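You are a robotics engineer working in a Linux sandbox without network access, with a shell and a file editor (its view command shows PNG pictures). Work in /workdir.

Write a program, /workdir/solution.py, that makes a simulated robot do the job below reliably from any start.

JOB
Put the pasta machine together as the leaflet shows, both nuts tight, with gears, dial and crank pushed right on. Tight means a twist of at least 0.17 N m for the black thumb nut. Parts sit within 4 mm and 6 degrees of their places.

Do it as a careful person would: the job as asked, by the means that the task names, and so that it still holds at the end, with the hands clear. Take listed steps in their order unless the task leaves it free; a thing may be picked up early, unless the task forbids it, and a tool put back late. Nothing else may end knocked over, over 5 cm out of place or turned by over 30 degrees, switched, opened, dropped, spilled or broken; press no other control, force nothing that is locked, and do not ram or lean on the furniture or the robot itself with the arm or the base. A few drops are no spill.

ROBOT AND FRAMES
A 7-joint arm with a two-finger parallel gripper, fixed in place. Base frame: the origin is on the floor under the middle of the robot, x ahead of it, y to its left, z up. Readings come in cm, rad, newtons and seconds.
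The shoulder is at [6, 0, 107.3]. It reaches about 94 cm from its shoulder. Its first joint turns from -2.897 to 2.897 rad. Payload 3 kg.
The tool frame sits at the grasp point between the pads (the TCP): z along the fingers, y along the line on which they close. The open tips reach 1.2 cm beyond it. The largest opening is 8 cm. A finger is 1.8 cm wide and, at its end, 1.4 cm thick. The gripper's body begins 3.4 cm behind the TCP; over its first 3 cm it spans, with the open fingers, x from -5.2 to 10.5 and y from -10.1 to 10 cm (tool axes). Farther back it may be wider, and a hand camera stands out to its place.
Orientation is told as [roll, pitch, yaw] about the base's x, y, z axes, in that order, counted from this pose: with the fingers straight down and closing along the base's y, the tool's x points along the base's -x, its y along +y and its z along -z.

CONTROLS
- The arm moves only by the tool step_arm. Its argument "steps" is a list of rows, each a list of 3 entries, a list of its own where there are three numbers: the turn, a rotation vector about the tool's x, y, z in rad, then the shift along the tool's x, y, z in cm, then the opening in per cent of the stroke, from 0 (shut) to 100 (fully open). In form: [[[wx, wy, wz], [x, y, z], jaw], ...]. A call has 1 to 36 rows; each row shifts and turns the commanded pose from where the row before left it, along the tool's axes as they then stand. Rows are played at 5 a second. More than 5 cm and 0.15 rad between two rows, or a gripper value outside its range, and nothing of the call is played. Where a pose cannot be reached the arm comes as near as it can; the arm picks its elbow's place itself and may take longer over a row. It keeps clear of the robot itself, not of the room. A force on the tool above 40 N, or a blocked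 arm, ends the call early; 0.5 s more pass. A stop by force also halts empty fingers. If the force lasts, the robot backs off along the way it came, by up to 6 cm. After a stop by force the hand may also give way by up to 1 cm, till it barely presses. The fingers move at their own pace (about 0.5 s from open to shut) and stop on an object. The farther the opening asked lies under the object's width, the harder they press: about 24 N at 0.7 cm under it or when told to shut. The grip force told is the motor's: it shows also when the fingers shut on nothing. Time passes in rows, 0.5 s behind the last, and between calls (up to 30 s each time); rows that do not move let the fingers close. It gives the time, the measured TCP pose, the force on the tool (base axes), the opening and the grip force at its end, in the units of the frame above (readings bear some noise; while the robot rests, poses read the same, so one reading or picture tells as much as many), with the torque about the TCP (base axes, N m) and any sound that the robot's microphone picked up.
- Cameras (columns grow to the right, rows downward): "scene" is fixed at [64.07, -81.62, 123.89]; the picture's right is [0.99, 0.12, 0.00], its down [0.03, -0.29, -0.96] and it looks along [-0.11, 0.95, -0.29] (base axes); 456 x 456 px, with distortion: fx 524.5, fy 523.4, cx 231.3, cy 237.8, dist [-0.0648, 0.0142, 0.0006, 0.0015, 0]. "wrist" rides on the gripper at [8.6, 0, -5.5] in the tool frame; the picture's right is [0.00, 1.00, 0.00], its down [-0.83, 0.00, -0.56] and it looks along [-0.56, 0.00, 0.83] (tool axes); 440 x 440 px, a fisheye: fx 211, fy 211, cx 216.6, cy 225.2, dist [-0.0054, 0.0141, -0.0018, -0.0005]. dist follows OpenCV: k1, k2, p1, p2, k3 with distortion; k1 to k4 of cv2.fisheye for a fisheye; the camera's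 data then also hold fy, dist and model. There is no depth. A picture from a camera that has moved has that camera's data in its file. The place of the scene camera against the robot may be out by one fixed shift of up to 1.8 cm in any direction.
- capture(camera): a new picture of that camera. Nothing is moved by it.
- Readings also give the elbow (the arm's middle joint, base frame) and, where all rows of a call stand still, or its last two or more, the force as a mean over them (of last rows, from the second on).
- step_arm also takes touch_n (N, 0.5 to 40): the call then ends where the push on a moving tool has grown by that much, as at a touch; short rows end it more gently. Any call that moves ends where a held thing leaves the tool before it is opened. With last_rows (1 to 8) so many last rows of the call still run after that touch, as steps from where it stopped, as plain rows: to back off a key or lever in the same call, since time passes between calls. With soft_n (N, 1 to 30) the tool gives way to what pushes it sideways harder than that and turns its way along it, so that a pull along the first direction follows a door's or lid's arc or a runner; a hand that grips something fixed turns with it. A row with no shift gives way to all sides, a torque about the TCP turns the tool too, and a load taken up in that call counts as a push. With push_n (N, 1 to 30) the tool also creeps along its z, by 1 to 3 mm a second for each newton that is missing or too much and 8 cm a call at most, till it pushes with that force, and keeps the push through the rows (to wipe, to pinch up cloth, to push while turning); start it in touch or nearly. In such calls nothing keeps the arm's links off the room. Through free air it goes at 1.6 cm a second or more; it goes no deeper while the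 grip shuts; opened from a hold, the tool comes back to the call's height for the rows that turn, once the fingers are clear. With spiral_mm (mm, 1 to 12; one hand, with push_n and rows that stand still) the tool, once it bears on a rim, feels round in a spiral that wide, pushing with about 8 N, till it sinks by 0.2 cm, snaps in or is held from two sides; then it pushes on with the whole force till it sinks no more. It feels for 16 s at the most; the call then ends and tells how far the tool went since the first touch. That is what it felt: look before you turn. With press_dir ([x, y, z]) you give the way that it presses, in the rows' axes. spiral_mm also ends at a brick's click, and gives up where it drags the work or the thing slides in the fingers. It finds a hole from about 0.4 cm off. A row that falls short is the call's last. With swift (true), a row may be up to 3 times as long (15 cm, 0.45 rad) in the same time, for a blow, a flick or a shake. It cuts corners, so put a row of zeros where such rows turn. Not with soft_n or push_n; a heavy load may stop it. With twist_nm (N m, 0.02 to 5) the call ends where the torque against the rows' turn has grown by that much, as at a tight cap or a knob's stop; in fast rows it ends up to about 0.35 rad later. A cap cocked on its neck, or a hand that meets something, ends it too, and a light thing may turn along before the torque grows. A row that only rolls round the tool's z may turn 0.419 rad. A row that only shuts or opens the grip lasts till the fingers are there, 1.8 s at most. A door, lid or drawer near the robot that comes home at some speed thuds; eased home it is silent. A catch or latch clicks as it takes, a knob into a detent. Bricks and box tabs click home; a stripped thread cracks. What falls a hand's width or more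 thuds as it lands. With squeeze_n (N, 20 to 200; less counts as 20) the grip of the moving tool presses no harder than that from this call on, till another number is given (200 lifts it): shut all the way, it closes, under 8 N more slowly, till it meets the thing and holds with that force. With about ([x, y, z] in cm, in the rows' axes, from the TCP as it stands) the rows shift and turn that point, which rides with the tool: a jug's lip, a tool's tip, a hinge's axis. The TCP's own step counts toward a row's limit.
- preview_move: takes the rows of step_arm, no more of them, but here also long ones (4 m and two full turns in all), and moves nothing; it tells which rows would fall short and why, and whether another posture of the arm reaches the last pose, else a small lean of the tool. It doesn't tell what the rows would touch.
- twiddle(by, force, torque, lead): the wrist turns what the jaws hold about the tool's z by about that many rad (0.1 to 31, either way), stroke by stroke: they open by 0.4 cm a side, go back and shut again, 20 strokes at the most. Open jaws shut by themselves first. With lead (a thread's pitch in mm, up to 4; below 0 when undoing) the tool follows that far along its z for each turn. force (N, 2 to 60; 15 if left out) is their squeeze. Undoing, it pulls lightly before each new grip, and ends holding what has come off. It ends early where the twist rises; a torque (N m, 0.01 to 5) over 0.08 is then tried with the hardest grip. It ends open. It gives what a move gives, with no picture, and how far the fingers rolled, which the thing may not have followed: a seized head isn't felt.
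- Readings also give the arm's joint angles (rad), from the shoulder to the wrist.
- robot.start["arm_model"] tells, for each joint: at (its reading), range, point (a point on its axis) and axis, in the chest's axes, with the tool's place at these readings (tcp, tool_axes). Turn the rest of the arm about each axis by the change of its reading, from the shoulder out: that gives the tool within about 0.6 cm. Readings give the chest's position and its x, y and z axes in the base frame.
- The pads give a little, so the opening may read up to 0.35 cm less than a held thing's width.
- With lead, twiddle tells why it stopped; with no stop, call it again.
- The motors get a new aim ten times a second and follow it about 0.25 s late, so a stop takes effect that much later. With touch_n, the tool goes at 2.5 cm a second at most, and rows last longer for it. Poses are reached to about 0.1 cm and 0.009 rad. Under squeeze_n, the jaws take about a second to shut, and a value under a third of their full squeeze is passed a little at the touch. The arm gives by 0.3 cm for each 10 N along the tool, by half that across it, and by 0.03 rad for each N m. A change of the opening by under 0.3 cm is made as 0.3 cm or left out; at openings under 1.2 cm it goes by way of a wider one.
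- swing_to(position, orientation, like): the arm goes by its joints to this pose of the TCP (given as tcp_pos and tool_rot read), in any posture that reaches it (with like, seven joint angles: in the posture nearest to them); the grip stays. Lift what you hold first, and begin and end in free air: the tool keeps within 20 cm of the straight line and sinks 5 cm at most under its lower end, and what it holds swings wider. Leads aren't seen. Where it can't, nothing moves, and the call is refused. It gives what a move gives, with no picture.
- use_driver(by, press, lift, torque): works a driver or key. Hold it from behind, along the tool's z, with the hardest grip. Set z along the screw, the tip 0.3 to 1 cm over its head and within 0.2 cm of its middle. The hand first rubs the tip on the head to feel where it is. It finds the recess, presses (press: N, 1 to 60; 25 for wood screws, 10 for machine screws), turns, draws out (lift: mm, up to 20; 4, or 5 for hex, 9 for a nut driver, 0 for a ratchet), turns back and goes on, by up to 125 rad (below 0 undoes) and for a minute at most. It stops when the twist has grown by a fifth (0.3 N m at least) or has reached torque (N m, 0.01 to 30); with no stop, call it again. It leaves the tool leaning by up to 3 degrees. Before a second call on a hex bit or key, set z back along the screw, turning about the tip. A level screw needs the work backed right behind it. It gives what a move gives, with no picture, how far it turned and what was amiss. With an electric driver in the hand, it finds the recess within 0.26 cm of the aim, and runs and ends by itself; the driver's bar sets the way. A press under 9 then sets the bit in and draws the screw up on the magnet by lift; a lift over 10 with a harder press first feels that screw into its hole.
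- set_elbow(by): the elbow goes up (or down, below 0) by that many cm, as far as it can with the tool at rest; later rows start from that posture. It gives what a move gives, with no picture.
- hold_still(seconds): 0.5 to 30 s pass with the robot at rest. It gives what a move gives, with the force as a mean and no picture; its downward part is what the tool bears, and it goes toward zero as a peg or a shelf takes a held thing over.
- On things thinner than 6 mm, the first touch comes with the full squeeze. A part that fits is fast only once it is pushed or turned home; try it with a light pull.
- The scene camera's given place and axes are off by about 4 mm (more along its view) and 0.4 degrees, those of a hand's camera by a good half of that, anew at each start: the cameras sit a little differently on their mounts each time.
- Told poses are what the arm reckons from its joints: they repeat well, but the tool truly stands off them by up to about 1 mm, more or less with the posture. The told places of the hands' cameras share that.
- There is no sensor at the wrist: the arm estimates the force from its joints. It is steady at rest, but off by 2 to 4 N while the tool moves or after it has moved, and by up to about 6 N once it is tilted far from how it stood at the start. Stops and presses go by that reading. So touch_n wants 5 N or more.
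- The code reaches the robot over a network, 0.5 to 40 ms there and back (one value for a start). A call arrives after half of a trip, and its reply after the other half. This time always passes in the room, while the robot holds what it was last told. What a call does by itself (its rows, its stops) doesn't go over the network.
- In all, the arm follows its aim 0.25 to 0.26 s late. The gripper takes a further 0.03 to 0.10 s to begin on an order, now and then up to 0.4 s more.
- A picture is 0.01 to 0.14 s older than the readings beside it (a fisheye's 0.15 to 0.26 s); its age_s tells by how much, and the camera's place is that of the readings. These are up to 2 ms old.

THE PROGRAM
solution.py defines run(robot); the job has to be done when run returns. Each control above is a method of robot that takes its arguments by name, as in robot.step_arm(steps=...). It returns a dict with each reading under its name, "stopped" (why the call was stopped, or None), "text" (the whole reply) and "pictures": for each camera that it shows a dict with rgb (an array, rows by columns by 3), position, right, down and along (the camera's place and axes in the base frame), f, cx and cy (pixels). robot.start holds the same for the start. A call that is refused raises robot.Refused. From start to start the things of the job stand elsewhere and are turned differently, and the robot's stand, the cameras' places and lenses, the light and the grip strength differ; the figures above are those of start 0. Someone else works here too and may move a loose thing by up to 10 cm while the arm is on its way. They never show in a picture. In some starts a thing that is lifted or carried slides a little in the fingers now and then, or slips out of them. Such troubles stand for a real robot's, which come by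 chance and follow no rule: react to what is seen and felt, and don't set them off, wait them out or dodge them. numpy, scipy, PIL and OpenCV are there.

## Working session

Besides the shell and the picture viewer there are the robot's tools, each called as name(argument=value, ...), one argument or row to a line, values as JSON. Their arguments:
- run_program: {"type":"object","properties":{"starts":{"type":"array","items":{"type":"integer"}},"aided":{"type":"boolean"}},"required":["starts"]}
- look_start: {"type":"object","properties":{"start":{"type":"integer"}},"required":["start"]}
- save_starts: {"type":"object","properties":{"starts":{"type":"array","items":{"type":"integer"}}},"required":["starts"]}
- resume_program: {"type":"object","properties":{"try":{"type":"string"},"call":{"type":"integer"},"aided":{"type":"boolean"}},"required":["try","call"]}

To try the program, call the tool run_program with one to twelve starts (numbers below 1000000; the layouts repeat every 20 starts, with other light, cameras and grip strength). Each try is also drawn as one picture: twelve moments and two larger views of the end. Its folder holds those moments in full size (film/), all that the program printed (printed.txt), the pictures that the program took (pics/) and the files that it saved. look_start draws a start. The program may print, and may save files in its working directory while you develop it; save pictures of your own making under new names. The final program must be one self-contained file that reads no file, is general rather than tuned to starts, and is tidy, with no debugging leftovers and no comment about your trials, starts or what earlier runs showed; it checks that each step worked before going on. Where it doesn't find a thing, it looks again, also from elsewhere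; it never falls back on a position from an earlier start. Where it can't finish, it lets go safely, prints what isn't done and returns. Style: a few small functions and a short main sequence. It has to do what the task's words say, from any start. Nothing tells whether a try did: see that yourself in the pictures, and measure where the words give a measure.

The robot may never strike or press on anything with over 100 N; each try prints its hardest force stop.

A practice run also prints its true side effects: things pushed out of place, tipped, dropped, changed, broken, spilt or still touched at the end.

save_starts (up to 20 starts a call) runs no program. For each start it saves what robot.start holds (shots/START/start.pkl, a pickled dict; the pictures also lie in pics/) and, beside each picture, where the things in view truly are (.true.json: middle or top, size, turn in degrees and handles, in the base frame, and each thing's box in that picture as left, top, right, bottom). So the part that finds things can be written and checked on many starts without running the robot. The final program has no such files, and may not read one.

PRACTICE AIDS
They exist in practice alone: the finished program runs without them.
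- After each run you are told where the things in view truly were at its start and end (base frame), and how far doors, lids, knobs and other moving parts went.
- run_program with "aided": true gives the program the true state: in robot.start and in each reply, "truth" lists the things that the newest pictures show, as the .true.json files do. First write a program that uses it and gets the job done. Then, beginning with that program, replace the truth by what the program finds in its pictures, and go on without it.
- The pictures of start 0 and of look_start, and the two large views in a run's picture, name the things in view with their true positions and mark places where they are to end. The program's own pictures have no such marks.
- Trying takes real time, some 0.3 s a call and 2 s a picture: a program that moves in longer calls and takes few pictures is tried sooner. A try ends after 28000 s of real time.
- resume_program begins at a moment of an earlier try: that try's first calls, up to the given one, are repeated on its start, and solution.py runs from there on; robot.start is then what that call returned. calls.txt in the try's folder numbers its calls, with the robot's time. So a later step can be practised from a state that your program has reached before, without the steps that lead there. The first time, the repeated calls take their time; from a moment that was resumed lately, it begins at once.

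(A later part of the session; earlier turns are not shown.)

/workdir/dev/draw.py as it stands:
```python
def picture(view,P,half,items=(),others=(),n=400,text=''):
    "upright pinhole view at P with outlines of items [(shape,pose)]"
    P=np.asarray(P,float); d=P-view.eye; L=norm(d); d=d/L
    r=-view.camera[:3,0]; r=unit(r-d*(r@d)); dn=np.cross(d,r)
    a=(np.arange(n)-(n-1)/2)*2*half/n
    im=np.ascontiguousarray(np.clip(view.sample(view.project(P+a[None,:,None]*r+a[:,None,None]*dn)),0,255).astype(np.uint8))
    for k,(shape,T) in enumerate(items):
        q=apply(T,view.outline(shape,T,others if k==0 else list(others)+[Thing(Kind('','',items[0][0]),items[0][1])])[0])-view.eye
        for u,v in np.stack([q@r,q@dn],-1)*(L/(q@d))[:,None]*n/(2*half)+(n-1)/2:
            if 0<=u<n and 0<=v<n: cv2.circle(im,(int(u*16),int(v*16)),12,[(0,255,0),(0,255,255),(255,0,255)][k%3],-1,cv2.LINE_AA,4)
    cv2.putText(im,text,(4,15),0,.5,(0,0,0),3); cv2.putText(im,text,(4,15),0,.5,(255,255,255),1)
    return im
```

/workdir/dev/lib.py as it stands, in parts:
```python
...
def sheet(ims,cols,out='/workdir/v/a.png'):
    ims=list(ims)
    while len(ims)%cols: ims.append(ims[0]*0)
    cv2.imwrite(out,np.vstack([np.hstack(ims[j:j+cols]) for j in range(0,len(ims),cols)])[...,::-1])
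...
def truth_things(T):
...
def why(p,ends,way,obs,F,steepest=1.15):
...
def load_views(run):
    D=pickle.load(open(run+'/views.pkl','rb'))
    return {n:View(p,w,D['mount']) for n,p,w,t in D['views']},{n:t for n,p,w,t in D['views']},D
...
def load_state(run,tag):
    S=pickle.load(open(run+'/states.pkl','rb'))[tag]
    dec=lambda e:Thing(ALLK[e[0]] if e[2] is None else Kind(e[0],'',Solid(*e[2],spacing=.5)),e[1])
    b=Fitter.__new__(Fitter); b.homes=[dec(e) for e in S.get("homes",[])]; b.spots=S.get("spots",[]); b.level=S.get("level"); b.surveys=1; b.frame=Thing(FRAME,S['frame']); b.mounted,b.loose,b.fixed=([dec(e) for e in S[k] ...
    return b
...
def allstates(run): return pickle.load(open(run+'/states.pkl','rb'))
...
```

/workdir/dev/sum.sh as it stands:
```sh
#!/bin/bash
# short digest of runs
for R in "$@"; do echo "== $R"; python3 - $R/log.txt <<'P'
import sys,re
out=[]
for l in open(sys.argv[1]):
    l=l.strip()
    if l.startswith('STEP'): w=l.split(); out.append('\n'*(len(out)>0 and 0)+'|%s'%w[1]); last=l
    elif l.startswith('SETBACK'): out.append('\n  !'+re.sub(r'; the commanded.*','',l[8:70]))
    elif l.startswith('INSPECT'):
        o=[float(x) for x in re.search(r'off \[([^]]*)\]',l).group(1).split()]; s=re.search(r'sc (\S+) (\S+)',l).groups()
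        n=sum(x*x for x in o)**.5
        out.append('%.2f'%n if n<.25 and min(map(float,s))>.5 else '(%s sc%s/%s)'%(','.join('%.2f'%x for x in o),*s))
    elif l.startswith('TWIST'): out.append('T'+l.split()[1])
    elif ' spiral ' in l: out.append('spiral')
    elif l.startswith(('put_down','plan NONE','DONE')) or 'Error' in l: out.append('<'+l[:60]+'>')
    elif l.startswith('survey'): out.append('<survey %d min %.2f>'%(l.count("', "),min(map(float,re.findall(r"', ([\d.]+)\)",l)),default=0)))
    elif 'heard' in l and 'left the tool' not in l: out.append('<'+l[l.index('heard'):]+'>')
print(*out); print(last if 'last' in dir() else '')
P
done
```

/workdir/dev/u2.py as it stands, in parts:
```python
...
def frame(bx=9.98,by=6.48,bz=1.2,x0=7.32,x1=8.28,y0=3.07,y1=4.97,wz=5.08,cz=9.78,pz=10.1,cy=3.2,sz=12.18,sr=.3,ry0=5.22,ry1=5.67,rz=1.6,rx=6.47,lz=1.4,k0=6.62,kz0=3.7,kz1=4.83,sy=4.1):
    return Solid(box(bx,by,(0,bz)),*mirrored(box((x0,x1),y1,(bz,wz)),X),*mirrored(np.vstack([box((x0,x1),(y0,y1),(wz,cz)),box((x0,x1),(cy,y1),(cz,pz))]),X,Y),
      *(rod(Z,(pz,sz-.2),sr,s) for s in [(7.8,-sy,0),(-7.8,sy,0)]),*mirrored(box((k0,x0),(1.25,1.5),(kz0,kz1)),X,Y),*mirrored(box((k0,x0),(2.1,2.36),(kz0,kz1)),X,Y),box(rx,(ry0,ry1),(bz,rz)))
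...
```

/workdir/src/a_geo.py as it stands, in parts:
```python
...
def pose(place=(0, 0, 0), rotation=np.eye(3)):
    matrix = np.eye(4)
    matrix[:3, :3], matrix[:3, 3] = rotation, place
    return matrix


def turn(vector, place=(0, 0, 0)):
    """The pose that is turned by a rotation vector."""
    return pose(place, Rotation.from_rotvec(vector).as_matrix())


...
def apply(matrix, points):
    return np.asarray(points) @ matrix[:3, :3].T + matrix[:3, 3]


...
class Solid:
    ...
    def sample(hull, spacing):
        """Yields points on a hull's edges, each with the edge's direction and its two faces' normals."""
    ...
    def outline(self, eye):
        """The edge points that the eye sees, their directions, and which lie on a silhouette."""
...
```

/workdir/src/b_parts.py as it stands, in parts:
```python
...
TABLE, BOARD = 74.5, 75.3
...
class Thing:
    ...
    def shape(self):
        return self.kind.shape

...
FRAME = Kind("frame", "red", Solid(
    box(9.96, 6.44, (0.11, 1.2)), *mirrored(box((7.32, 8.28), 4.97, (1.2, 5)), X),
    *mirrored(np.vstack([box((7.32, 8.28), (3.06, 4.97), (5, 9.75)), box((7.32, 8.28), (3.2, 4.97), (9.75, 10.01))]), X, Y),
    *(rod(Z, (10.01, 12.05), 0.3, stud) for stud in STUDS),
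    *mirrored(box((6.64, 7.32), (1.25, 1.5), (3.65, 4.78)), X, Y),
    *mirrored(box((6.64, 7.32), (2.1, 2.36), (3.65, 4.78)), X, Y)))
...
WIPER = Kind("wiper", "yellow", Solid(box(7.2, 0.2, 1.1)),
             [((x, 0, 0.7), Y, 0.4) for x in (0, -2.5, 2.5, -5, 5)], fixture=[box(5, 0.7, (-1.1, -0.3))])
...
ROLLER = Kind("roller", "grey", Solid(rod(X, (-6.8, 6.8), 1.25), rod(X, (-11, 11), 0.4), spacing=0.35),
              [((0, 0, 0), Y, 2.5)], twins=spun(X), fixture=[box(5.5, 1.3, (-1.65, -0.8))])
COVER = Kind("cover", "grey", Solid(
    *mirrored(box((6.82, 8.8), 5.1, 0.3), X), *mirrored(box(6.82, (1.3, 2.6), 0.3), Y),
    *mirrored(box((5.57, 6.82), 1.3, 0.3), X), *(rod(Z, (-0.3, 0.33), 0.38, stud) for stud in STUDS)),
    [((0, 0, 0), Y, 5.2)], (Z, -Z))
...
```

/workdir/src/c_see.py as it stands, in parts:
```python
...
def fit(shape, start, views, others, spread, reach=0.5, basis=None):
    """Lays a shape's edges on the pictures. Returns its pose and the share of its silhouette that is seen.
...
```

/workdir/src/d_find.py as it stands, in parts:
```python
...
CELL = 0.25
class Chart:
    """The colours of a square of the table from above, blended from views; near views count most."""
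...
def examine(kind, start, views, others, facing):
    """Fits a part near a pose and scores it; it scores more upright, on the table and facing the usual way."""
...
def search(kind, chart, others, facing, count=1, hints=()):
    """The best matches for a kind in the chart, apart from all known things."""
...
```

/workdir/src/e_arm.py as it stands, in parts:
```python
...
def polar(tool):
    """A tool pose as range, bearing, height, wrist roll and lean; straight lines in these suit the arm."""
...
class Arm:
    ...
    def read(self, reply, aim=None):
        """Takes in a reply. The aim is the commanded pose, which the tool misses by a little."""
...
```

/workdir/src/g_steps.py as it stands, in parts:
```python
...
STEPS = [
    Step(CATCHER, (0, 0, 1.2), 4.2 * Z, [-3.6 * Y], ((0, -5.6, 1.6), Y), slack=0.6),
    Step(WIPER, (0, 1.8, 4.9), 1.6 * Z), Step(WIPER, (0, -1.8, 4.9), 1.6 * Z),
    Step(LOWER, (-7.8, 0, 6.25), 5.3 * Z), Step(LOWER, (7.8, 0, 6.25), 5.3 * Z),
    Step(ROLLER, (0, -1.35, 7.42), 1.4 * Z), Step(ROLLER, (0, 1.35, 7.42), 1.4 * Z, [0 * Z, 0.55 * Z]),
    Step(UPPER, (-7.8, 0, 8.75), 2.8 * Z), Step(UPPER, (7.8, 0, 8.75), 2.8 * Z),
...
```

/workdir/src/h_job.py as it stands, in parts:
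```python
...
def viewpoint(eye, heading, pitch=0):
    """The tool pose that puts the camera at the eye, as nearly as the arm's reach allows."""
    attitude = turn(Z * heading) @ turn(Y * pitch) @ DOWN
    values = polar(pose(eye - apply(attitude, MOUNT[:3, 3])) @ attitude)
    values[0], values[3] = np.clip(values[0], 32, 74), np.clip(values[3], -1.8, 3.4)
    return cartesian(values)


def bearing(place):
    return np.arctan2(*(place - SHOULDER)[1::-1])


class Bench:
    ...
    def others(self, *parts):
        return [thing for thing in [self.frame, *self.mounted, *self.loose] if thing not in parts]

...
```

run_program(
  starts=[25,30,41,56],
  aided=true,
)

```text
start 25: the program ran to its end; ended at 855 s after 377 calls; force stops 0; side effects: none; picture: runs/023_start25/film.png
truly, at the start (base frame, cm): pasta machine frame middle [48.5, 34.2, 80.6], turned -63.0 degrees; lower bearing middle [13.7, 55.1, 76.5], turned -108.0 degrees; upper bearing middle [22.6, 66.7, 76.5], turned -117.0 degrees; roller wiper middle [34.4, 61.4, 76.4], turned -40.0 degrees; pasta roller middle [78.8, 17.3, 76.9], turned -133.0 degrees; brass gear middle [61.2, 10.2, 76.9], turned 132.0 degrees; lower bearing middle [27.6, 40.7, 76.5], turned 173.0 degrees; upper bearing middle [32.0, 59.4, 76.5], turned -116.0 degrees; roller wiper middle [37.6, 65.2, 76.4], turned -40.0 degrees; pasta roller middle [83.1, 21.6, 76.9], turned -133.0 degrees; brass gear middle [65.5, 5.9, 76.9], turned 132.0 degrees; thickness dial middle [18.2, 50.1, 77.2], turned 138.0 degrees; pasta crank middle [22.6, 58.7, 76.9], turned -130.0 degrees; roller cover middle [71.4, 12.7, 76.4], turned -45.0 degrees; feed hopper middle [75.4, 39.4, 77.2], turned 137.0 degrees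; flour catcher middle [58.7, 52.3, 76.6], turned -45.0 degrees
truly, at the end (base frame, cm): pasta machine frame middle [48.6, 34.2, 80.6], turned -63.0 degrees; lower bearing middle [52.2, 27.3, 80.7], turned 118.0 degrees; upper bearing middle [52.1, 27.3, 83.2], turned 118.0 degrees; pasta roller middle [47.4, 33.6, 81.9], turned -153.0 degrees; brass gear middle [61.2, 10.2, 76.9], turned 144.0 degrees; lower bearing middle [45.0, 41.2, 80.7], turned -63.0 degrees; upper bearing middle [45.0, 41.2, 83.2], turned -62.0 degrees; roller wiper middle [47.0, 33.4, 79.4], turned -63.0 degrees; pasta roller middle [49.7, 34.9, 81.9], turned -153.0 degrees; brass gear middle [65.5, 5.9, 76.9], turned 138.0 degrees; thickness dial middle [20.3, 50.9, 77.2], turned 71.0 degrees; pasta crank middle [24.4, 59.6, 76.9], turned -127.0 degrees; roller cover middle [31.2, 50.8, 76.8], turned -64.0 degrees; feed hopper middle [75.4, 39.4, 77.2], turned 137.0 degrees; flour catcher middle [48.3, 34.1, 77.0], turned -62.0 degrees; black thumb nut middle [67.0, 0.6, 76.0], turned -97.0 degrees
Setback: the wiper is not seated
Setback: the frame is not where it was
Setback: the cover can't be gripped as it lies
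Setback: the cover is not in the fingers
Setback: the cover has moved
Setback: the cover has moved
 b.review,step))
           ~~~~~~~~~^^^^^^^^^^^^^^^^^^^^^^^^^^^^^^^^^^^^^^^^^^^^^^^
AssertionError

start 30: the program ran to its end; ended at 426 s after 185 calls; force stops 0; side effects: none; picture: runs/023_start30/film.png
truly, at the start (base frame, cm): pasta machine frame middle [40.9, 35.2, 80.6], turned -65.0 degrees; lower bearing middle [7.1, 49.5, 75.3], turned 127.0 degrees; upper bearing middle [22.3, 49.2, 76.5], turned -49.0 degrees; roller wiper middle [29.7, 61.5, 76.4], turned -45.0 degrees; pasta roller middle [73.5, 15.9, 76.9], turned -138.0 degrees; brass gear middle [55.4, 10.1, 76.9], turned 128.0 degrees; lower bearing middle [23.5, 73.0, 76.5], turned 132.0 degrees; upper bearing middle [31.8, 50.9, 76.5], turned 22.0 degrees; roller wiper middle [33.2, 65.1, 76.4], turned -45.0 degrees; pasta roller middle [78.1, 19.8, 76.9], turned -138.0 degrees; brass gear middle [59.4, 5.5, 76.9], turned 128.0 degrees; thickness dial middle [12.5, 51.9, 77.2], turned 132.0 degrees; pasta crank middle [17.7, 60.0, 76.9], turned -135.0 degrees; roller cover middle [65.8, 11.9, 76.4], turned -49.0 degrees; feed hopper middle [63.3, 40.7, 77.2], turned -45.0 degrees; flour catcher middle [51.6, 52.3, 76.6], turned -45.0 degrees
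truly, at the end (base frame, cm): pasta machine frame middle [40.9, 35.2, 80.6], turned -65.0 degrees; lower bearing middle [7.1, 49.5, 75.3], turned 127.0 degrees; upper bearing middle [22.4, 49.2, 76.5], turned -49.0 degrees; roller wiper middle [42.6, 35.9, 79.4], turned -65.0 degrees; pasta roller middle [73.5, 15.9, 76.9], turned -138.0 degrees; brass gear middle [55.4, 10.1, 76.9], turned 128.0 degrees; lower bearing middle [23.5, 73.0, 76.5], turned 132.0 degrees; upper bearing middle [31.8, 50.9, 76.5], turned 23.0 degrees; roller wiper middle [33.2, 65.1, 76.4], turned -45.0 degrees; pasta roller middle [78.1, 19.8, 76.9], turned -138.0 degrees; brass gear middle [59.4, 5.5, 76.9], turned 128.0 degrees; thickness dial middle [12.5, 51.9, 77.2], turned -151.0 degrees; pasta crank middle [17.7, 60.0, 76.9], turned -135.0 degrees; roller cover middle [65.8, 11.9, 76.4], turned -49.0 degrees; feed hopper middle [63.3, 40.7, 77.2], turned -45.0 degrees; flour catcher middle [40.7, 35.0, 77.0], turned -64.0 degrees
Setback: the frame is not in sight
Setback: something is in the way
Setback: something is in the way
Setback: something is in the way
Setback: the wiper can't be gripped as it lies
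Setback: the wiper can't be gripped as it lies
Setback: the wiper can't be gripped as it lies
Setback: the wiper can't be gripped as it lies
Setback: the wiper can't be gripped as it lies
 b.review,step))
           ~~~~~~~~~^^^^^^^^^^^^^^^^^^^^^^^^^^^^^^^^^^^^^^^^^^^^^^^
AssertionError

start 41: the program ran to its end; ended at 470 s after 202 calls; force stops 1, the hardest at 40 N; side effects: none; picture: runs/023_start41/film.png
truly, at the start (base frame, cm): pasta machine frame middle [38.0, -26.2, 80.6], turned -147.0 degrees; lower bearing middle [70.9, -2.6, 76.5], turned -39.0 degrees; upper bearing middle [58.2, -8.7, 76.5], turned -131.0 degrees; roller wiper middle [65.6, -12.4, 76.4], turned -131.0 degrees; pasta roller middle [19.4, -54.4, 76.9], turned 138.0 degrees; brass gear middle [11.9, -37.0, 76.9], turned 43.0 degrees; lower bearing middle [59.2, 9.4, 76.5], turned 105.0 degrees; upper bearing middle [54.6, -12.8, 76.5], turned -131.0 degrees; roller wiper middle [69.4, -15.7, 76.4], turned -131.0 degrees; pasta roller middle [23.7, -58.6, 76.9], turned 138.0 degrees; brass gear middle [7.7, -41.3, 76.9], turned 43.0 degrees; thickness dial middle [54.8, 4.1, 77.2], turned 47.0 degrees; pasta crank middle [63.2, -0.6, 76.9], turned 139.0 degrees; roller cover middle [14.6, -47.1, 76.4], turned -134.0 degrees; feed hopper middle [44.2, -45.6, 77.2], turned -135.0 degrees; flour catcher middle [55.9, -34.0, 76.6], turned -135.0 degrees
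truly, at the end (base frame, cm): pasta machine frame middle [37.9, -26.1, 80.6], turned -146.0 degrees; lower bearing middle [44.4, -21.8, 80.7], turned 34.0 degrees; upper bearing middle [58.2, -8.7, 76.5], turned -131.0 degrees; roller wiper middle [38.9, -27.7, 79.4], turned -146.0 degrees; pasta roller middle [19.4, -54.4, 76.9], turned 138.0 degrees; brass gear middle [11.9, -37.0, 76.9], turned 43.0 degrees; lower bearing middle [31.4, -30.4, 80.7], turned 34.0 degrees; upper bearing middle [54.6, -12.8, 76.5], turned -131.0 degrees; roller wiper middle [36.9, -24.6, 79.4], turned -146.0 degrees; pasta roller middle [23.7, -58.6, 76.9], turned 138.0 degrees; brass gear middle [7.7, -41.3, 76.9], turned 43.0 degrees; thickness dial middle [54.8, 4.1, 77.2], turned 62.0 degrees; pasta crank middle [63.2, -0.6, 76.9], turned 139.0 degrees; roller cover middle [14.6, -47.1, 76.4], turned -134.0 degrees; feed hopper middle [44.2, -45.6, 77.2], turned -135.0 degrees; flour catcher middle [37.8, -25.8, 77.0], turned -146.0 degrees
Setback: the wiper has moved
Setback: the arm can't get there
Setback: the arm can't get there
Setback: something is in the way
Setback: the arm can't get there
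Setback: the arm can't get there
 b.review,step))
           ~~~~~~~~~^^^^^^^^^^^^^^^^^^^^^^^^^^^^^^^^^^^^^^^^^^^^^^^
AssertionError

start 56: the program ran to its end; ended at 634 s after 295 calls; force stops 0; side effects: none; picture: runs/023_start56/film.png
truly, at the start (base frame, cm): pasta machine frame middle [52.9, 29.5, 80.6], turned -50.0 degrees; lower bearing middle [11.0, 52.7, 76.5], turned 131.0 degrees; upper bearing middle [26.4, 46.8, 76.5], turned -20.0 degrees; roller wiper middle [31.4, 58.9, 76.4], turned -43.0 degrees; pasta roller middle [75.3, 13.8, 76.9], turned -134.0 degrees; brass gear middle [57.7, 6.6, 76.9], turned 132.0 degrees; lower bearing middle [33.1, 60.5, 76.5], turned 47.0 degrees; upper bearing middle [43.6, 58.1, 76.5], turned 133.0 degrees; roller wiper middle [34.8, 62.6, 76.4], turned -43.0 degrees; pasta roller middle [79.5, 18.0, 76.9], turned -133.0 degrees; brass gear middle [61.9, 2.4, 76.9], turned 132.0 degrees; thickness dial middle [14.5, 48.7, 77.2], turned 134.0 degrees; pasta crank middle [19.4, 57.0, 76.9], turned -133.0 degrees; roller cover middle [67.9, 9.2, 76.4], turned -45.0 degrees; feed hopper middle [66.8, 37.1, 77.2], turned -45.0 degrees; flour catcher middle [55.2, 48.8, 76.6], turned -45.0 degrees
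truly, at the end (base frame, cm): pasta machine frame middle [52.9, 29.5, 80.6], turned -50.0 degrees; lower bearing middle [57.9, 23.5, 80.7], turned 130.0 degrees; upper bearing middle [47.9, 35.5, 83.2], turned -50.0 degrees; roller wiper middle [54.2, 30.7, 79.4], turned -50.0 degrees; pasta roller middle [51.9, 28.7, 81.9], turned -140.0 degrees; brass gear middle [57.7, 6.6, 76.9], turned 129.0 degrees; lower bearing middle [47.9, 35.5, 80.7], turned 130.0 degrees; upper bearing middle [43.6, 58.1, 76.5], turned 133.0 degrees; roller wiper middle [51.5, 28.3, 79.4], turned -50.0 degrees; pasta roller middle [54.0, 30.3, 81.9], turned -140.0 degrees; brass gear middle [61.9, 2.4, 76.9], turned 140.0 degrees; thickness dial middle [14.5, 48.7, 77.2], turned -141.0 degrees; pasta crank middle [19.4, 57.0, 76.9], turned -133.0 degrees; roller cover middle [67.9, 9.2, 76.4], turned -45.0 degrees; feed hopper middle [66.8, 37.1, 77.2], turned -45.0 degrees; flour catcher middle [52.7, 29.3, 77.0], turned -50.0 degrees
Setback: the upper bearing can't be gripped as it lies
Setback: the upper bearing can't be gripped as it lies
Setback: the upper bearing can't be gripped as it lies
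Setback: the upper bearing can't be gripped as it lies
Setback: the upper bearing can't be gripped as it lies
 b.review,step))
           ~~~~~~~~~^^^^^^^^^^^^^^^^^^^^^^^^^^^^^^^^^^^^^^^^^^^^^^^
AssertionError
```

```bash
cd /workdir; dev/sum.sh runs/023*
```

```text
== runs/023_start25
<survey 17 min 0.43> |0 (-0.09,-3.56,-0.22 sc0.67/0.80) 0.18 |1 0.06 |2 spiral (0.59,-0.29,0.23 sc0.77/0.82) 
  !the wiper is not seated (0.63,-0.29,0.22 sc0.73/0.80) (0.64,-0.29,0.22 sc0.77/0.79) 0.07 |3 0.05 |4 spiral 0.07 |5 0.03 |6 0.05 |7 0.08 |8 0.04 |9 
  !the frame is not where it was <put_down [28.89 49.95 75.5 ] up [-0. -0.  1.]> <plan NONE cover> 
  !the cover can't be gripped as it lies <plan NONE cover> 
  !the cover is not in the fingers 
  !the cover has moved 
  !the cover has moved <AssertionError>
STEP 9 cover real 1028 cpu 133
== runs/023_start30

  !the frame is not in sight <survey 17 min 0.57> |0 (0.04,-3.41,0.31 sc0.68/0.88) (0.02,-0.05,0.29 sc0.72/0.79) |1 
  !something is in the way 
  !something is in the way 
  !something is in the way 0.12 |2 <plan NONE wiper> 
  !the wiper can't be gripped as it lies <plan NONE wiper> <plan NONE wiper> 
  !the wiper can't be gripped as it lies <plan NONE wiper> <plan NONE wiper> 
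  !the wiper can't be gripped as it lies <plan NONE wiper> <plan NONE wiper> 
  !the wiper can't be gripped as it lies <plan NONE wiper> <plan NONE wiper> 
  !the wiper can't be gripped as it lies <AssertionError>
STEP 2 wiper real 522 cpu 116
== runs/023_start41
<survey 17 min 0.76> |0 (-0.08,-3.58,0.02 sc0.82/0.90) 0.11 |1 
  !the wiper has moved 0.07 |2 0.06 |3 spiral 0.03 |4 0.07 |5 
  !the arm can't get there 
  !the arm can't get there 
  !the arm can't get there 
  !the arm can't get there 
  !something is in the way 
  !the arm can't get there 
  !the arm can't get there 
  !the arm can't get there <AssertionError>
STEP 5 roller real 676 cpu 114
== runs/023_start56
<survey 17 min 0.61> |0 (-0.00,-3.51,-0.02 sc0.63/0.90) 0.05 |1 spiral spiral (-0.04,-0.08,0.29 sc0.69/0.86) |2 0.07 |3 0.10 |4 0.08 |5 0.06 |6 0.10 |7 0.05 |8 <plan NONE upper bearing> <plan NONE upper bearing> 
  !the upper bearing can't be gripped as it lies <plan NONE upper bearing> <plan NONE upper bearing> 
  !the upper bearing can't be gripped as it lies <plan NONE upper bearing> <plan NONE upper bearing> 
  !the upper bearing can't be gripped as it lies <plan NONE upper bearing> <plan NONE upper bearing> 
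  !the upper bearing can't be gripped as it lies <plan NONE upper bearing> <plan NONE upper bearing> 
  !the upper bearing can't be gripped as it lies <AssertionError>
STEP 8 upper bearing real 900 cpu 128
```

```bash
cd /workdir; echo "--41"; sed -n '/STEP 5/,$p' runs/023_start41/log.txt | cut -c1-175 | head -16; grep -B3 -A1 "40 N\|above" runs/023_start41/log.txt | cut -c1-175 | head -8; echo "--30"; sed -n '/STEP 1 /,/SETBACK/p' runs/023_start30/log.txt | cut -c1-175 | tail -9; echo "--25"; sed -n '/STEP 9 /,/put_down/p' runs/023_start25/log.txt | grep -v "^   [0-9]" | cut -c1-175 | head
```

```text
--41
STEP 5 roller real 676 cpu 114
 plan roller w 2.5 tcp in part [-0.   0.   0.3] picktilt 6 room 0.25 lean [-0.  0.] cam [1. 0.] end [ 0.   -1.35  7.42]
   182 t426 11  [ 24.81 -45.63  91.63] F [1.6 0.4 0.9] w 7.99 0.3 
 SETBACK the arm can't get there
   183 t428 5  [ 24.73 -45.64  91.62] F [-0.6  0.7  1.6] w 7.99 0.0 
   184 t430 6 8 [ 24.72 -45.63  95.63] F [-0.5  0.1  0.5] w 7.99 0.0 
   185 t434 18  [ 38.79 -18.97  91.54] F [0.  0.3 0.4] w 7.99 0.0 
 SETBACK the arm can't get there
   186 t437 11  [ 34.2  -18.46 101.06] F [-0.6  0.6  1. ] w 7.99 0.0 
 SETBACK the arm can't get there
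   187 t439 5  [ 34.21 -18.46 101.05] F [-0.6  0.7  1. ] w 7.99 0.0 
   188 t441 7 8 [ 34.23 -18.49 105.  ] F [-0.4 -0.2 -0.7] w 7.99 0.0 
   189 t444 10  [ 36.92 -21.97  91.54] F [-0.8  0.5  0.9] w 7.99 0.0 
 SETBACK the arm can't get there
   190 t446 9  [ 32.83 -20.46 101.05] F [0.  0.4 0.2] w 7.99 0.1 
   191 t447 3 8 [ 32.71 -20.67 101.06] F [-0.4  0.7 -0.1] w 7.99 0.1 
   171 t408 5 8 [ 31.48 -30.43  87.02] F [-1.3  1.4  0. ] w 1.05 37.6 
 track lower bearing [ 7.81  0.06 11.56] [-0.   0.1  0. ] hold [-0.01  0.01  0.91] frame [ 37.88 -25.99  74.6 ] sc 0.79 0.89
   173 t410 3 8 [ 31.46 -30.36  87.02] F [-2.4  0.3  0.4] w 1.05 36.9 
   174 t414 22 8 [ 31.42 -30.42  81.7 ] F [-0.4 -0.7  0.3] w 1.05 37.1 stopped in row 20: the force on the tool passed its limit at 40 N (the
 lacking -0.01
--30
 plan wiper w 0.4 tcp in part [-0.   0.   1.3] picktilt 0 room 0.40 lean [-0.  0.] cam [1. 0.] end [0.  1.8 4.9]
   75 t196 14  [34.58 54.82 91.53] F [-0.2 -1.9  1.2] w 7.96 0.1 
   77 t198 10  [25.07 69.15 91.49] F [-0.3  0.6  1.4] w 7.96 0.1 
 locate wiper [29.76 61.58 75.63] tilt 9.0
 plan wiper w 0.4 tcp in part [-0.   0.   1.5] picktilt 9 room 0.26 lean [-0.  0.] cam [1. 0.] end [0.  1.8 4.9]
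   79 t205 17  [30.28 62.07 91.63] F [-0.1 -0.9  0.1] w 1.03 0.0 
   80 t210 13 8 [30.34 62.07 80.96] F [-0.4 -0.1  2.2] w 1.03 0.1 
   82 t212 6 8 [30.06 61.94 78.6 ] F [ 1.3 -0.2  1.9] w 1.05 0.1 stopped in row 5: the force on the tool changed by as much as was aske
 SETBACK something is in the way
--25
STEP 9 cover real 1028 cpu 133
 plan cover w 5.2 tcp in part [-0.   0.   0.3] picktilt 1 room 0.27 lean [-0.  0.] cam [1. 0.] end [-0.    0.   10.31]
 locate cover [71.34 12.67 76.35] tilt 1.0
 plan cover w 5.2 tcp in part [-0.   0.   0.6] picktilt 1 room 0.49 lean [-0.  0.] cam [1. 0.] end [-0.    0.   10.31]
 SETBACK the frame is not where it was
 put_down [28.89 49.95 75.5 ] up [-0. -0.  1.]
```

```bash
cd /workdir; cat >> dev/lib.py <<'E'
def topview(b,run=None,out=None,half=55,extra=()):
    "chart of the first survey with known things drawn"
    V,T,D=load_views(run); S=allstates(run); n0=S[min(S)]['call']; views=[V[n] for n in sorted(V) if n<n0][-10:]
    ch=Chart(views,b.frame.place,half,TABLE-1.2); im=np.ascontiguousarray(sum(w[...,None]*v.sample(p) for v,p,w in zip(ch.views,ch.pixels,ch.weights)).clip(0,255).astype(np.uint8))
    px=lambda P:((np.asarray(P)[...,:2]-ch.grid[0,0,:2])/CELL).astype(np.int32)
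    for t in b.others()+b.fixed+list(extra):
        for pc in t.shape.pieces: cv2.polylines(im,[cv2.convexHull(px(apply(t.pose,pc)))],True,(0,255,0) if t not in b.fixed else (255,0,255),1)
    for i,s in enumerate(b.spots): cv2.putText(im,str(i),tuple(map(int,px(s)+(-4,-4))),0,.4,(0,0,255),1,bottomLeftOrigin=True)
    return im[::-1]
E
cat > /tmp/a.py <<'E'
exec(open('/workdir/dev/lib.py').read())
ims=[]
for run,i in (('023_start30',2),('023_start56',8),('023_start25',9)):
    b=load_state('runs/'+run,i); st=STEPS[i]; ims.append(topview(b,'runs/'+run))
    for p in b.loose:
        if p.kind is st.kind and i!=9:
            print(run,p.place); why(p,[b.frame.pose@pose(st.seat)@t for t in p.kind.twins],st.way,b.others(p)+b.fixed,b.frame.pose)
sheet(ims,3)
E
OMP_NUM_THREADS=1 python3 /tmp/a.py
```

```text
023_start30 [33.158 65.061 76.57 ]
    take g33 l[ 0 -1] c[-1  0] e0.5 0.10 stand; g36 l[ 0 -1] c[1 0] e0.0 0.10 stand; g34 l[ 0 -1] c[-1  0] e0.5 0.40 stand; g37 l[ 0 -1] c[1 0] e0.0 0.40 stand; g104 l[ 0 -1] c[-1  0] e0.5 0.10 stand; g107 l[ 0 -1] c[1 0] e0.0 0.10 stand; g154 l[ 0 -1] c[-1  0] e0.4 0.10 stand; g157 l[ 0 -1] c[1 0] e0.0 0.10 stand
    leave g33 l[0 0] c[-1  0] e0.4 0.59 frame; g36 l[0 0] c[1 0] e0.0 0.59 frame; g34 l[0 0] c[-1  0] e0.4 0.89 frame; g37 l[0 0] c[1 0] e0.0 0.60 frame; g104 l[0 0] c[-1  0] e0.5 1.00 cover; g107 l[0 0] c[1 0] e0.0 0.49 frame; g154 l[0 0] c[-1  0] e0.3 0.30 frame; g157 l[0 0] c[1 0] e0.0 0.60 frame
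023_start56 [74.828 43.748 76.255]
    take g170 l[8 2] c[ 0 -1] einf -1.46 leafl; g173 l[8 2] c[0 1] einf -1.46 leafl; g206 l[8 2] c[0 1] einf -1.46 leafl; g209 l[8 2] c[ 0 -1] einf -1.46 leafl; g171 l[8 2] c[ 0 -1] einf -1.33 leafl; g174 l[8 2] c[0 1] einf -1.33 leafl; g207 l[8 2] c[0 1] einf -1.33 leafl; g210 l[8 2] c[ 0 -1] einf -1.33 leafl
    leave g58 l[0 0] c[0 1] e0.3 0.16 rolle; g58 l[0 0] c[ 0 -1] e0.0 0.16 rolle; g61 l[0 0] c[ 0 -1] e0.0 0.16 rolle; g61 l[0 0] c[0 1] e0.3 0.16 rolle; g59 l[0 0] c[0 1] e0.3 0.44 rolle; g59 l[0 0] c[ 0 -1] e0.0 0.44 rolle; g62 l[0 0] c[ 0 -1] e0.0 0.44 rolle; g62 l[0 0] c[0 1] e0.3 0.44 rolle
```

View /workdir/v/a.png

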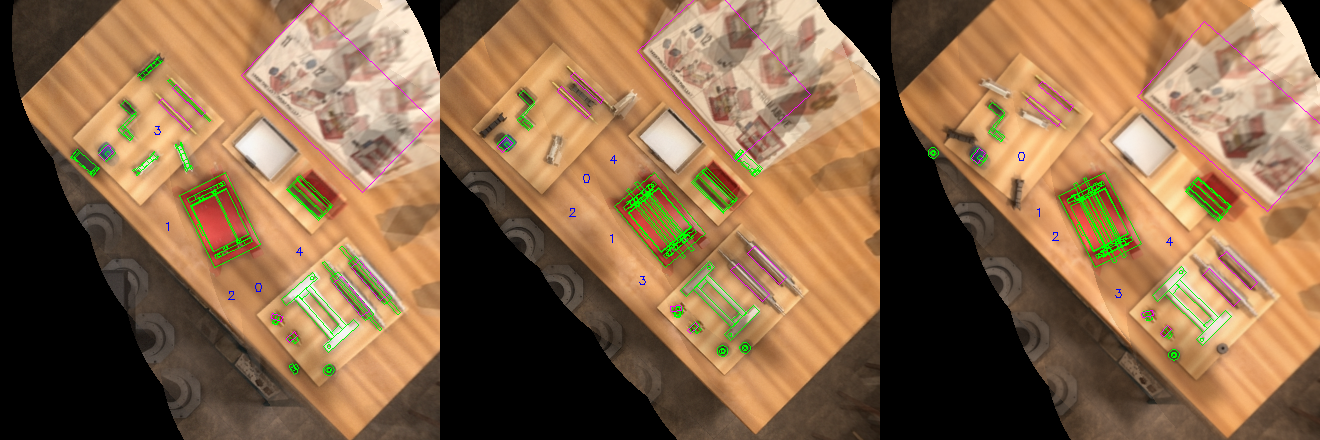

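```bash
cd /workdir; cat > /tmp/a.py <<'E'
exec(open('/workdir/dev/lib.py').read())
V,T,D=load_views('runs/023_start30'); b=load_state('runs/023_start30',1)
p=min([p for p in b.loose if p.kind is WIPER],key=lambda p:norm(p.place-b.frame.place)); views=[V[76],V[78]]
f=search(WIPER,Chart(views,p.place,20),b.others(p),b.frame.pose[:3,0],hints=[p.pose])[0]; print(p.place,f.place,f.score)
tr=min([t for t in truth_things(T[78]) if t.kind is WIPER],key=lambda t:norm(t.place-p.place)); e=examine(WIPER,tr.pose,views,b.others(p),b.frame.pose[:3,0]); print(tr.place,e.place,e.score)
ims=[picture(v,f.place,7,[(f.shape,f.pose)],[],330) for v in views]+[picture(views[1],f.place,7,[(f.shape,e.pose)],[],330)]
V,T,D=load_views('runs/023_start25'); b=load_state('runs/023_start25',9); n0=allstates('runs/023_start25')[9]['call']; ns=[n for n in sorted(V) if n>n0]; v=V[ns[3]]
cov=Thing(COVER,b.frame.pose@pose((0,0,15))); o=v.outline(FRAME.shape,b.frame.pose,b.mounted+[cov]); print(ns[:5],len(o[0]),o[2].sum(),fit(FRAME.shape,b.frame.pose,[v],b.mounted+[cov],[.1]*3+[.001]*3,.3)[1])
ims.append(picture(v,b.frame.place+10*Z,14,[(FRAME.shape,b.frame.pose)],b.mounted+[cov],330))
sheet(ims,4)
V,T,D=load_views('runs/023_start41'); b=load_state('runs/023_start41',5)
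p=min([p for p in b.loose if p.kind is ROLLER],key=lambda p:norm(p.place-b.frame.place)); h=bearing(p.place)
g=viewpoint(apply(turn(Z*h,p.place*(1,1,0)),(-13,-7,TABLE+22.5)),h); print(g[:3,3],polar(g))
for n in sorted(V):
    if 150<n<200: print(n,polar(V[n].tool).round(2))
E
OMP_NUM_THREADS=1 python3 /tmp/a.py; sed -n '/STEP 4/,/STEP 5/p' runs/023_start41/log.txt | tail -9 | cut -c1-150; grep -E "locate wiper|SETBACK the wiper" runs/023_start41/log.txt | head -3
```

```text
[29.652 61.547 75.857] [29.757 61.585 75.631] 0.6799852726310652
[29.7 61.5 76.4] [29.868 61.754 75.572] 0.5827117202857601
[307, 309, 312, 318, 321] 20 12 0.0
[ 11.697 -51.99   91.54 ] [ 52.301  -1.462 -15.76    0.134   0.      0.      0.   ]
153 [ 41.21  -0.48 -15.63  -0.51   0.    -0.    -0.  ]
155 [ 55.66  -0.46 -15.65  -0.53   0.    -0.    -0.  ]
158 [ 50.09   0.04 -15.84   0.14  -0.     0.     0.  ]
160 [ 60.03   0.3  -15.83  -0.12   0.     0.     0.  ]
163 [ 54.09   0.18 -25.79   0.09   0.     0.01   0.  ]
170 [ 39.73  -0.88 -18.03  -0.1    0.     0.     0.  ]
172 [ 39.64  -0.87 -20.23  -0.1    0.     0.    -0.  ]
178 [ 36.19  -0.86 -15.63  -0.11   0.    -0.    -0.  ]
180 [ 48.07  -1.06 -15.69   0.08   0.    -0.    -0.  ]
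195 [ 37.81  -0.65 -15.66  -0.32   0.     0.    -0.  ]
197 [ 48.11  -0.89 -15.71  -0.08   0.    -0.    -0.  ]
 lacking -0.01
 lacking -0.01
   175 t416 5  [ 31.43 -30.42  81.69] F [-1.6  0.9  0. ] w 1.84 0.0 
   176 t419 6 8 [ 31.44 -30.44  85.69] F [-0.7  1.3  0.7] w 1.84 0.1 
   177 t420 7  [ 29.58 -27.54  91.59] F [-0.1  1.1  0.3] w 7.99 0.0 
   179 t423 10  [ 29.6  -41.94  91.56] F [-1.3  0.5  0. ] w 7.99 0.1 
 INSPECT lower bearing off [ 0.02 -0.02 -0.06] [-0.1  0.2  0.1] sc 0.86 0.85 [ 37.85 -25.99  74.6 ] TRUE frame [37.9, -26.1] -146.0 | [-7.79  0.07  6.
CHECKPOINT 5 181
STEP 5 roller real 676 cpu 114
 locate wiper [ 65.51 -12.76  75.94] tilt 1.0
 SETBACK the wiper has moved
 locate wiper [ 65.73 -12.34  76.24] tilt 1.0
```

View /workdir/v/a.png

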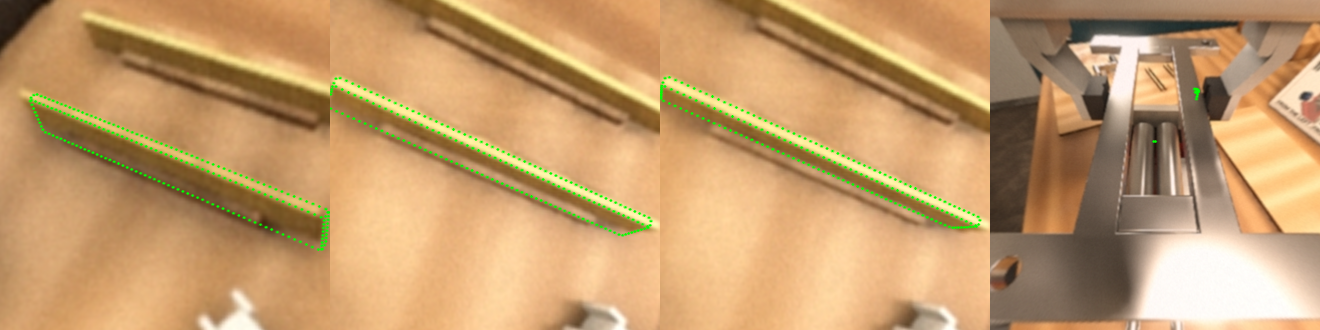

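```bash
cd /workdir; ls; wc -l src/*.py dev/*; cat dev/build.sh dev/resume.sh dev/sum.sh
```

```text
__pycache__
dev
pics
runs
shots
solution.py
src
start0
v
   137 src/a_geo.py
    88 src/b_parts.py
   162 src/c_see.py
   171 src/d_find.py
   116 src/e_arm.py
   119 src/f_plan.py
    33 src/g_steps.py
   136 src/h_job.py
   247 src/i_work.py
     9 src/z_main.py
     0 dev/D14.pkl
     2 dev/_state.py
    52 dev/arm1.py
    30 dev/base0.py
     3 dev/build.sh
    11 dev/cal9.pkl
    59 dev/cam.py
    12 dev/draw.py
     6 dev/ed.py
    15 dev/f1.pkl
    16 dev/f1.py
    30 dev/f2.pkl
    22 dev/f2.py
    40 dev/f3.py
     7 dev/f4.py
    62 dev/fit0.py
    89 dev/geo.py
    86 dev/hooks.py
    76 dev/lib.py
    11 dev/mont.py
    10 dev/o2.txt
    10 dev/ov.py
     9 dev/resume.sh
    15 dev/s1.py
    21 dev/sum.sh
    11 dev/t1.py
    14 dev/t2.py
    27 dev/t3.py
    21 dev/t4.py
    10 dev/t5.py
    14 dev/t6.py
    18 dev/t7.py
    10 dev/u1.py
    18 dev/u2.py
    28 dev/u3.py
    13 dev/x1.py
    23 dev/x2.py
    25 dev/x3.py
    39 dev/x4.py
  2183 total
#!/bin/bash
# usage: build.sh [extra files...]
cd /workdir; cat src/[a-y]_*.py "$@" > solution.py; python3 -m py_compile solution.py
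#!/bin/bash
# usage: resume.sh rundir tag extra... : builds with a restored state
cd /workdir; python3 - "$1" "$2" <<'P' > dev/_state.py
import pickle,sys,base64
S=pickle.load(open(sys.argv[1]+'/states.pkl','rb'))[int(sys.argv[2])]
print("import base64\nRESUME=(%s,pickle.loads(base64.b64decode(%r)))"%(sys.argv[2],base64.b64encode(pickle.dumps(S))))
print('call',S['call'],file=sys.stderr)
P
shift 2; dev/build.sh dev/draw.py dev/hooks.py dev/_state.py "$@"
#!/bin/bash
# short digest of runs
for R in "$@"; do echo "== $R"; python3 - $R/log.txt <<'P'
import sys,re
out=[]
for l in open(sys.argv[1]):
    l=l.strip()
    if l.startswith('STEP'): w=l.split(); out.append('\n'*(len(out)>0 and 0)+'|%s'%w[1]); last=l
    elif l.startswith('SETBACK'): out.append('\n  !'+re.sub(r'; the commanded.*','',l[8:70]))
    elif l.startswith('INSPECT'):
        o=[float(x) for x in re.search(r'off \[([^]]*)\]',l).group(1).split()]; s=re.search(r'sc (\S+) (\S+)',l).groups()
        n=sum(x*x for x in o)**.5
        out.append('%.2f'%n if n<.25 and min(map(float,s))>.5 else '(%s sc%s/%s)'%(','.join('%.2f'%x for x in o),*s))
    elif l.startswith('TWIST'): out.append('T'+l.split()[1])
    elif ' spiral ' in l: out.append('spiral')
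    elif l.startswith(('put_down','plan NONE','DONE')) or 'Error' in l: out.append('<'+l[:60]+'>')
    elif l.startswith('survey'): out.append('<survey %d min %.2f>'%(l.count("', "),min(map(float,re.findall(r"', ([\d.]+)\)",l)),default=0)))
    elif 'heard' in l and 'left the tool' not in l: out.append('<'+l[l.index('heard'):]+'>')
print(*out); print(last if 'last' in dir() else '')
P
done
```

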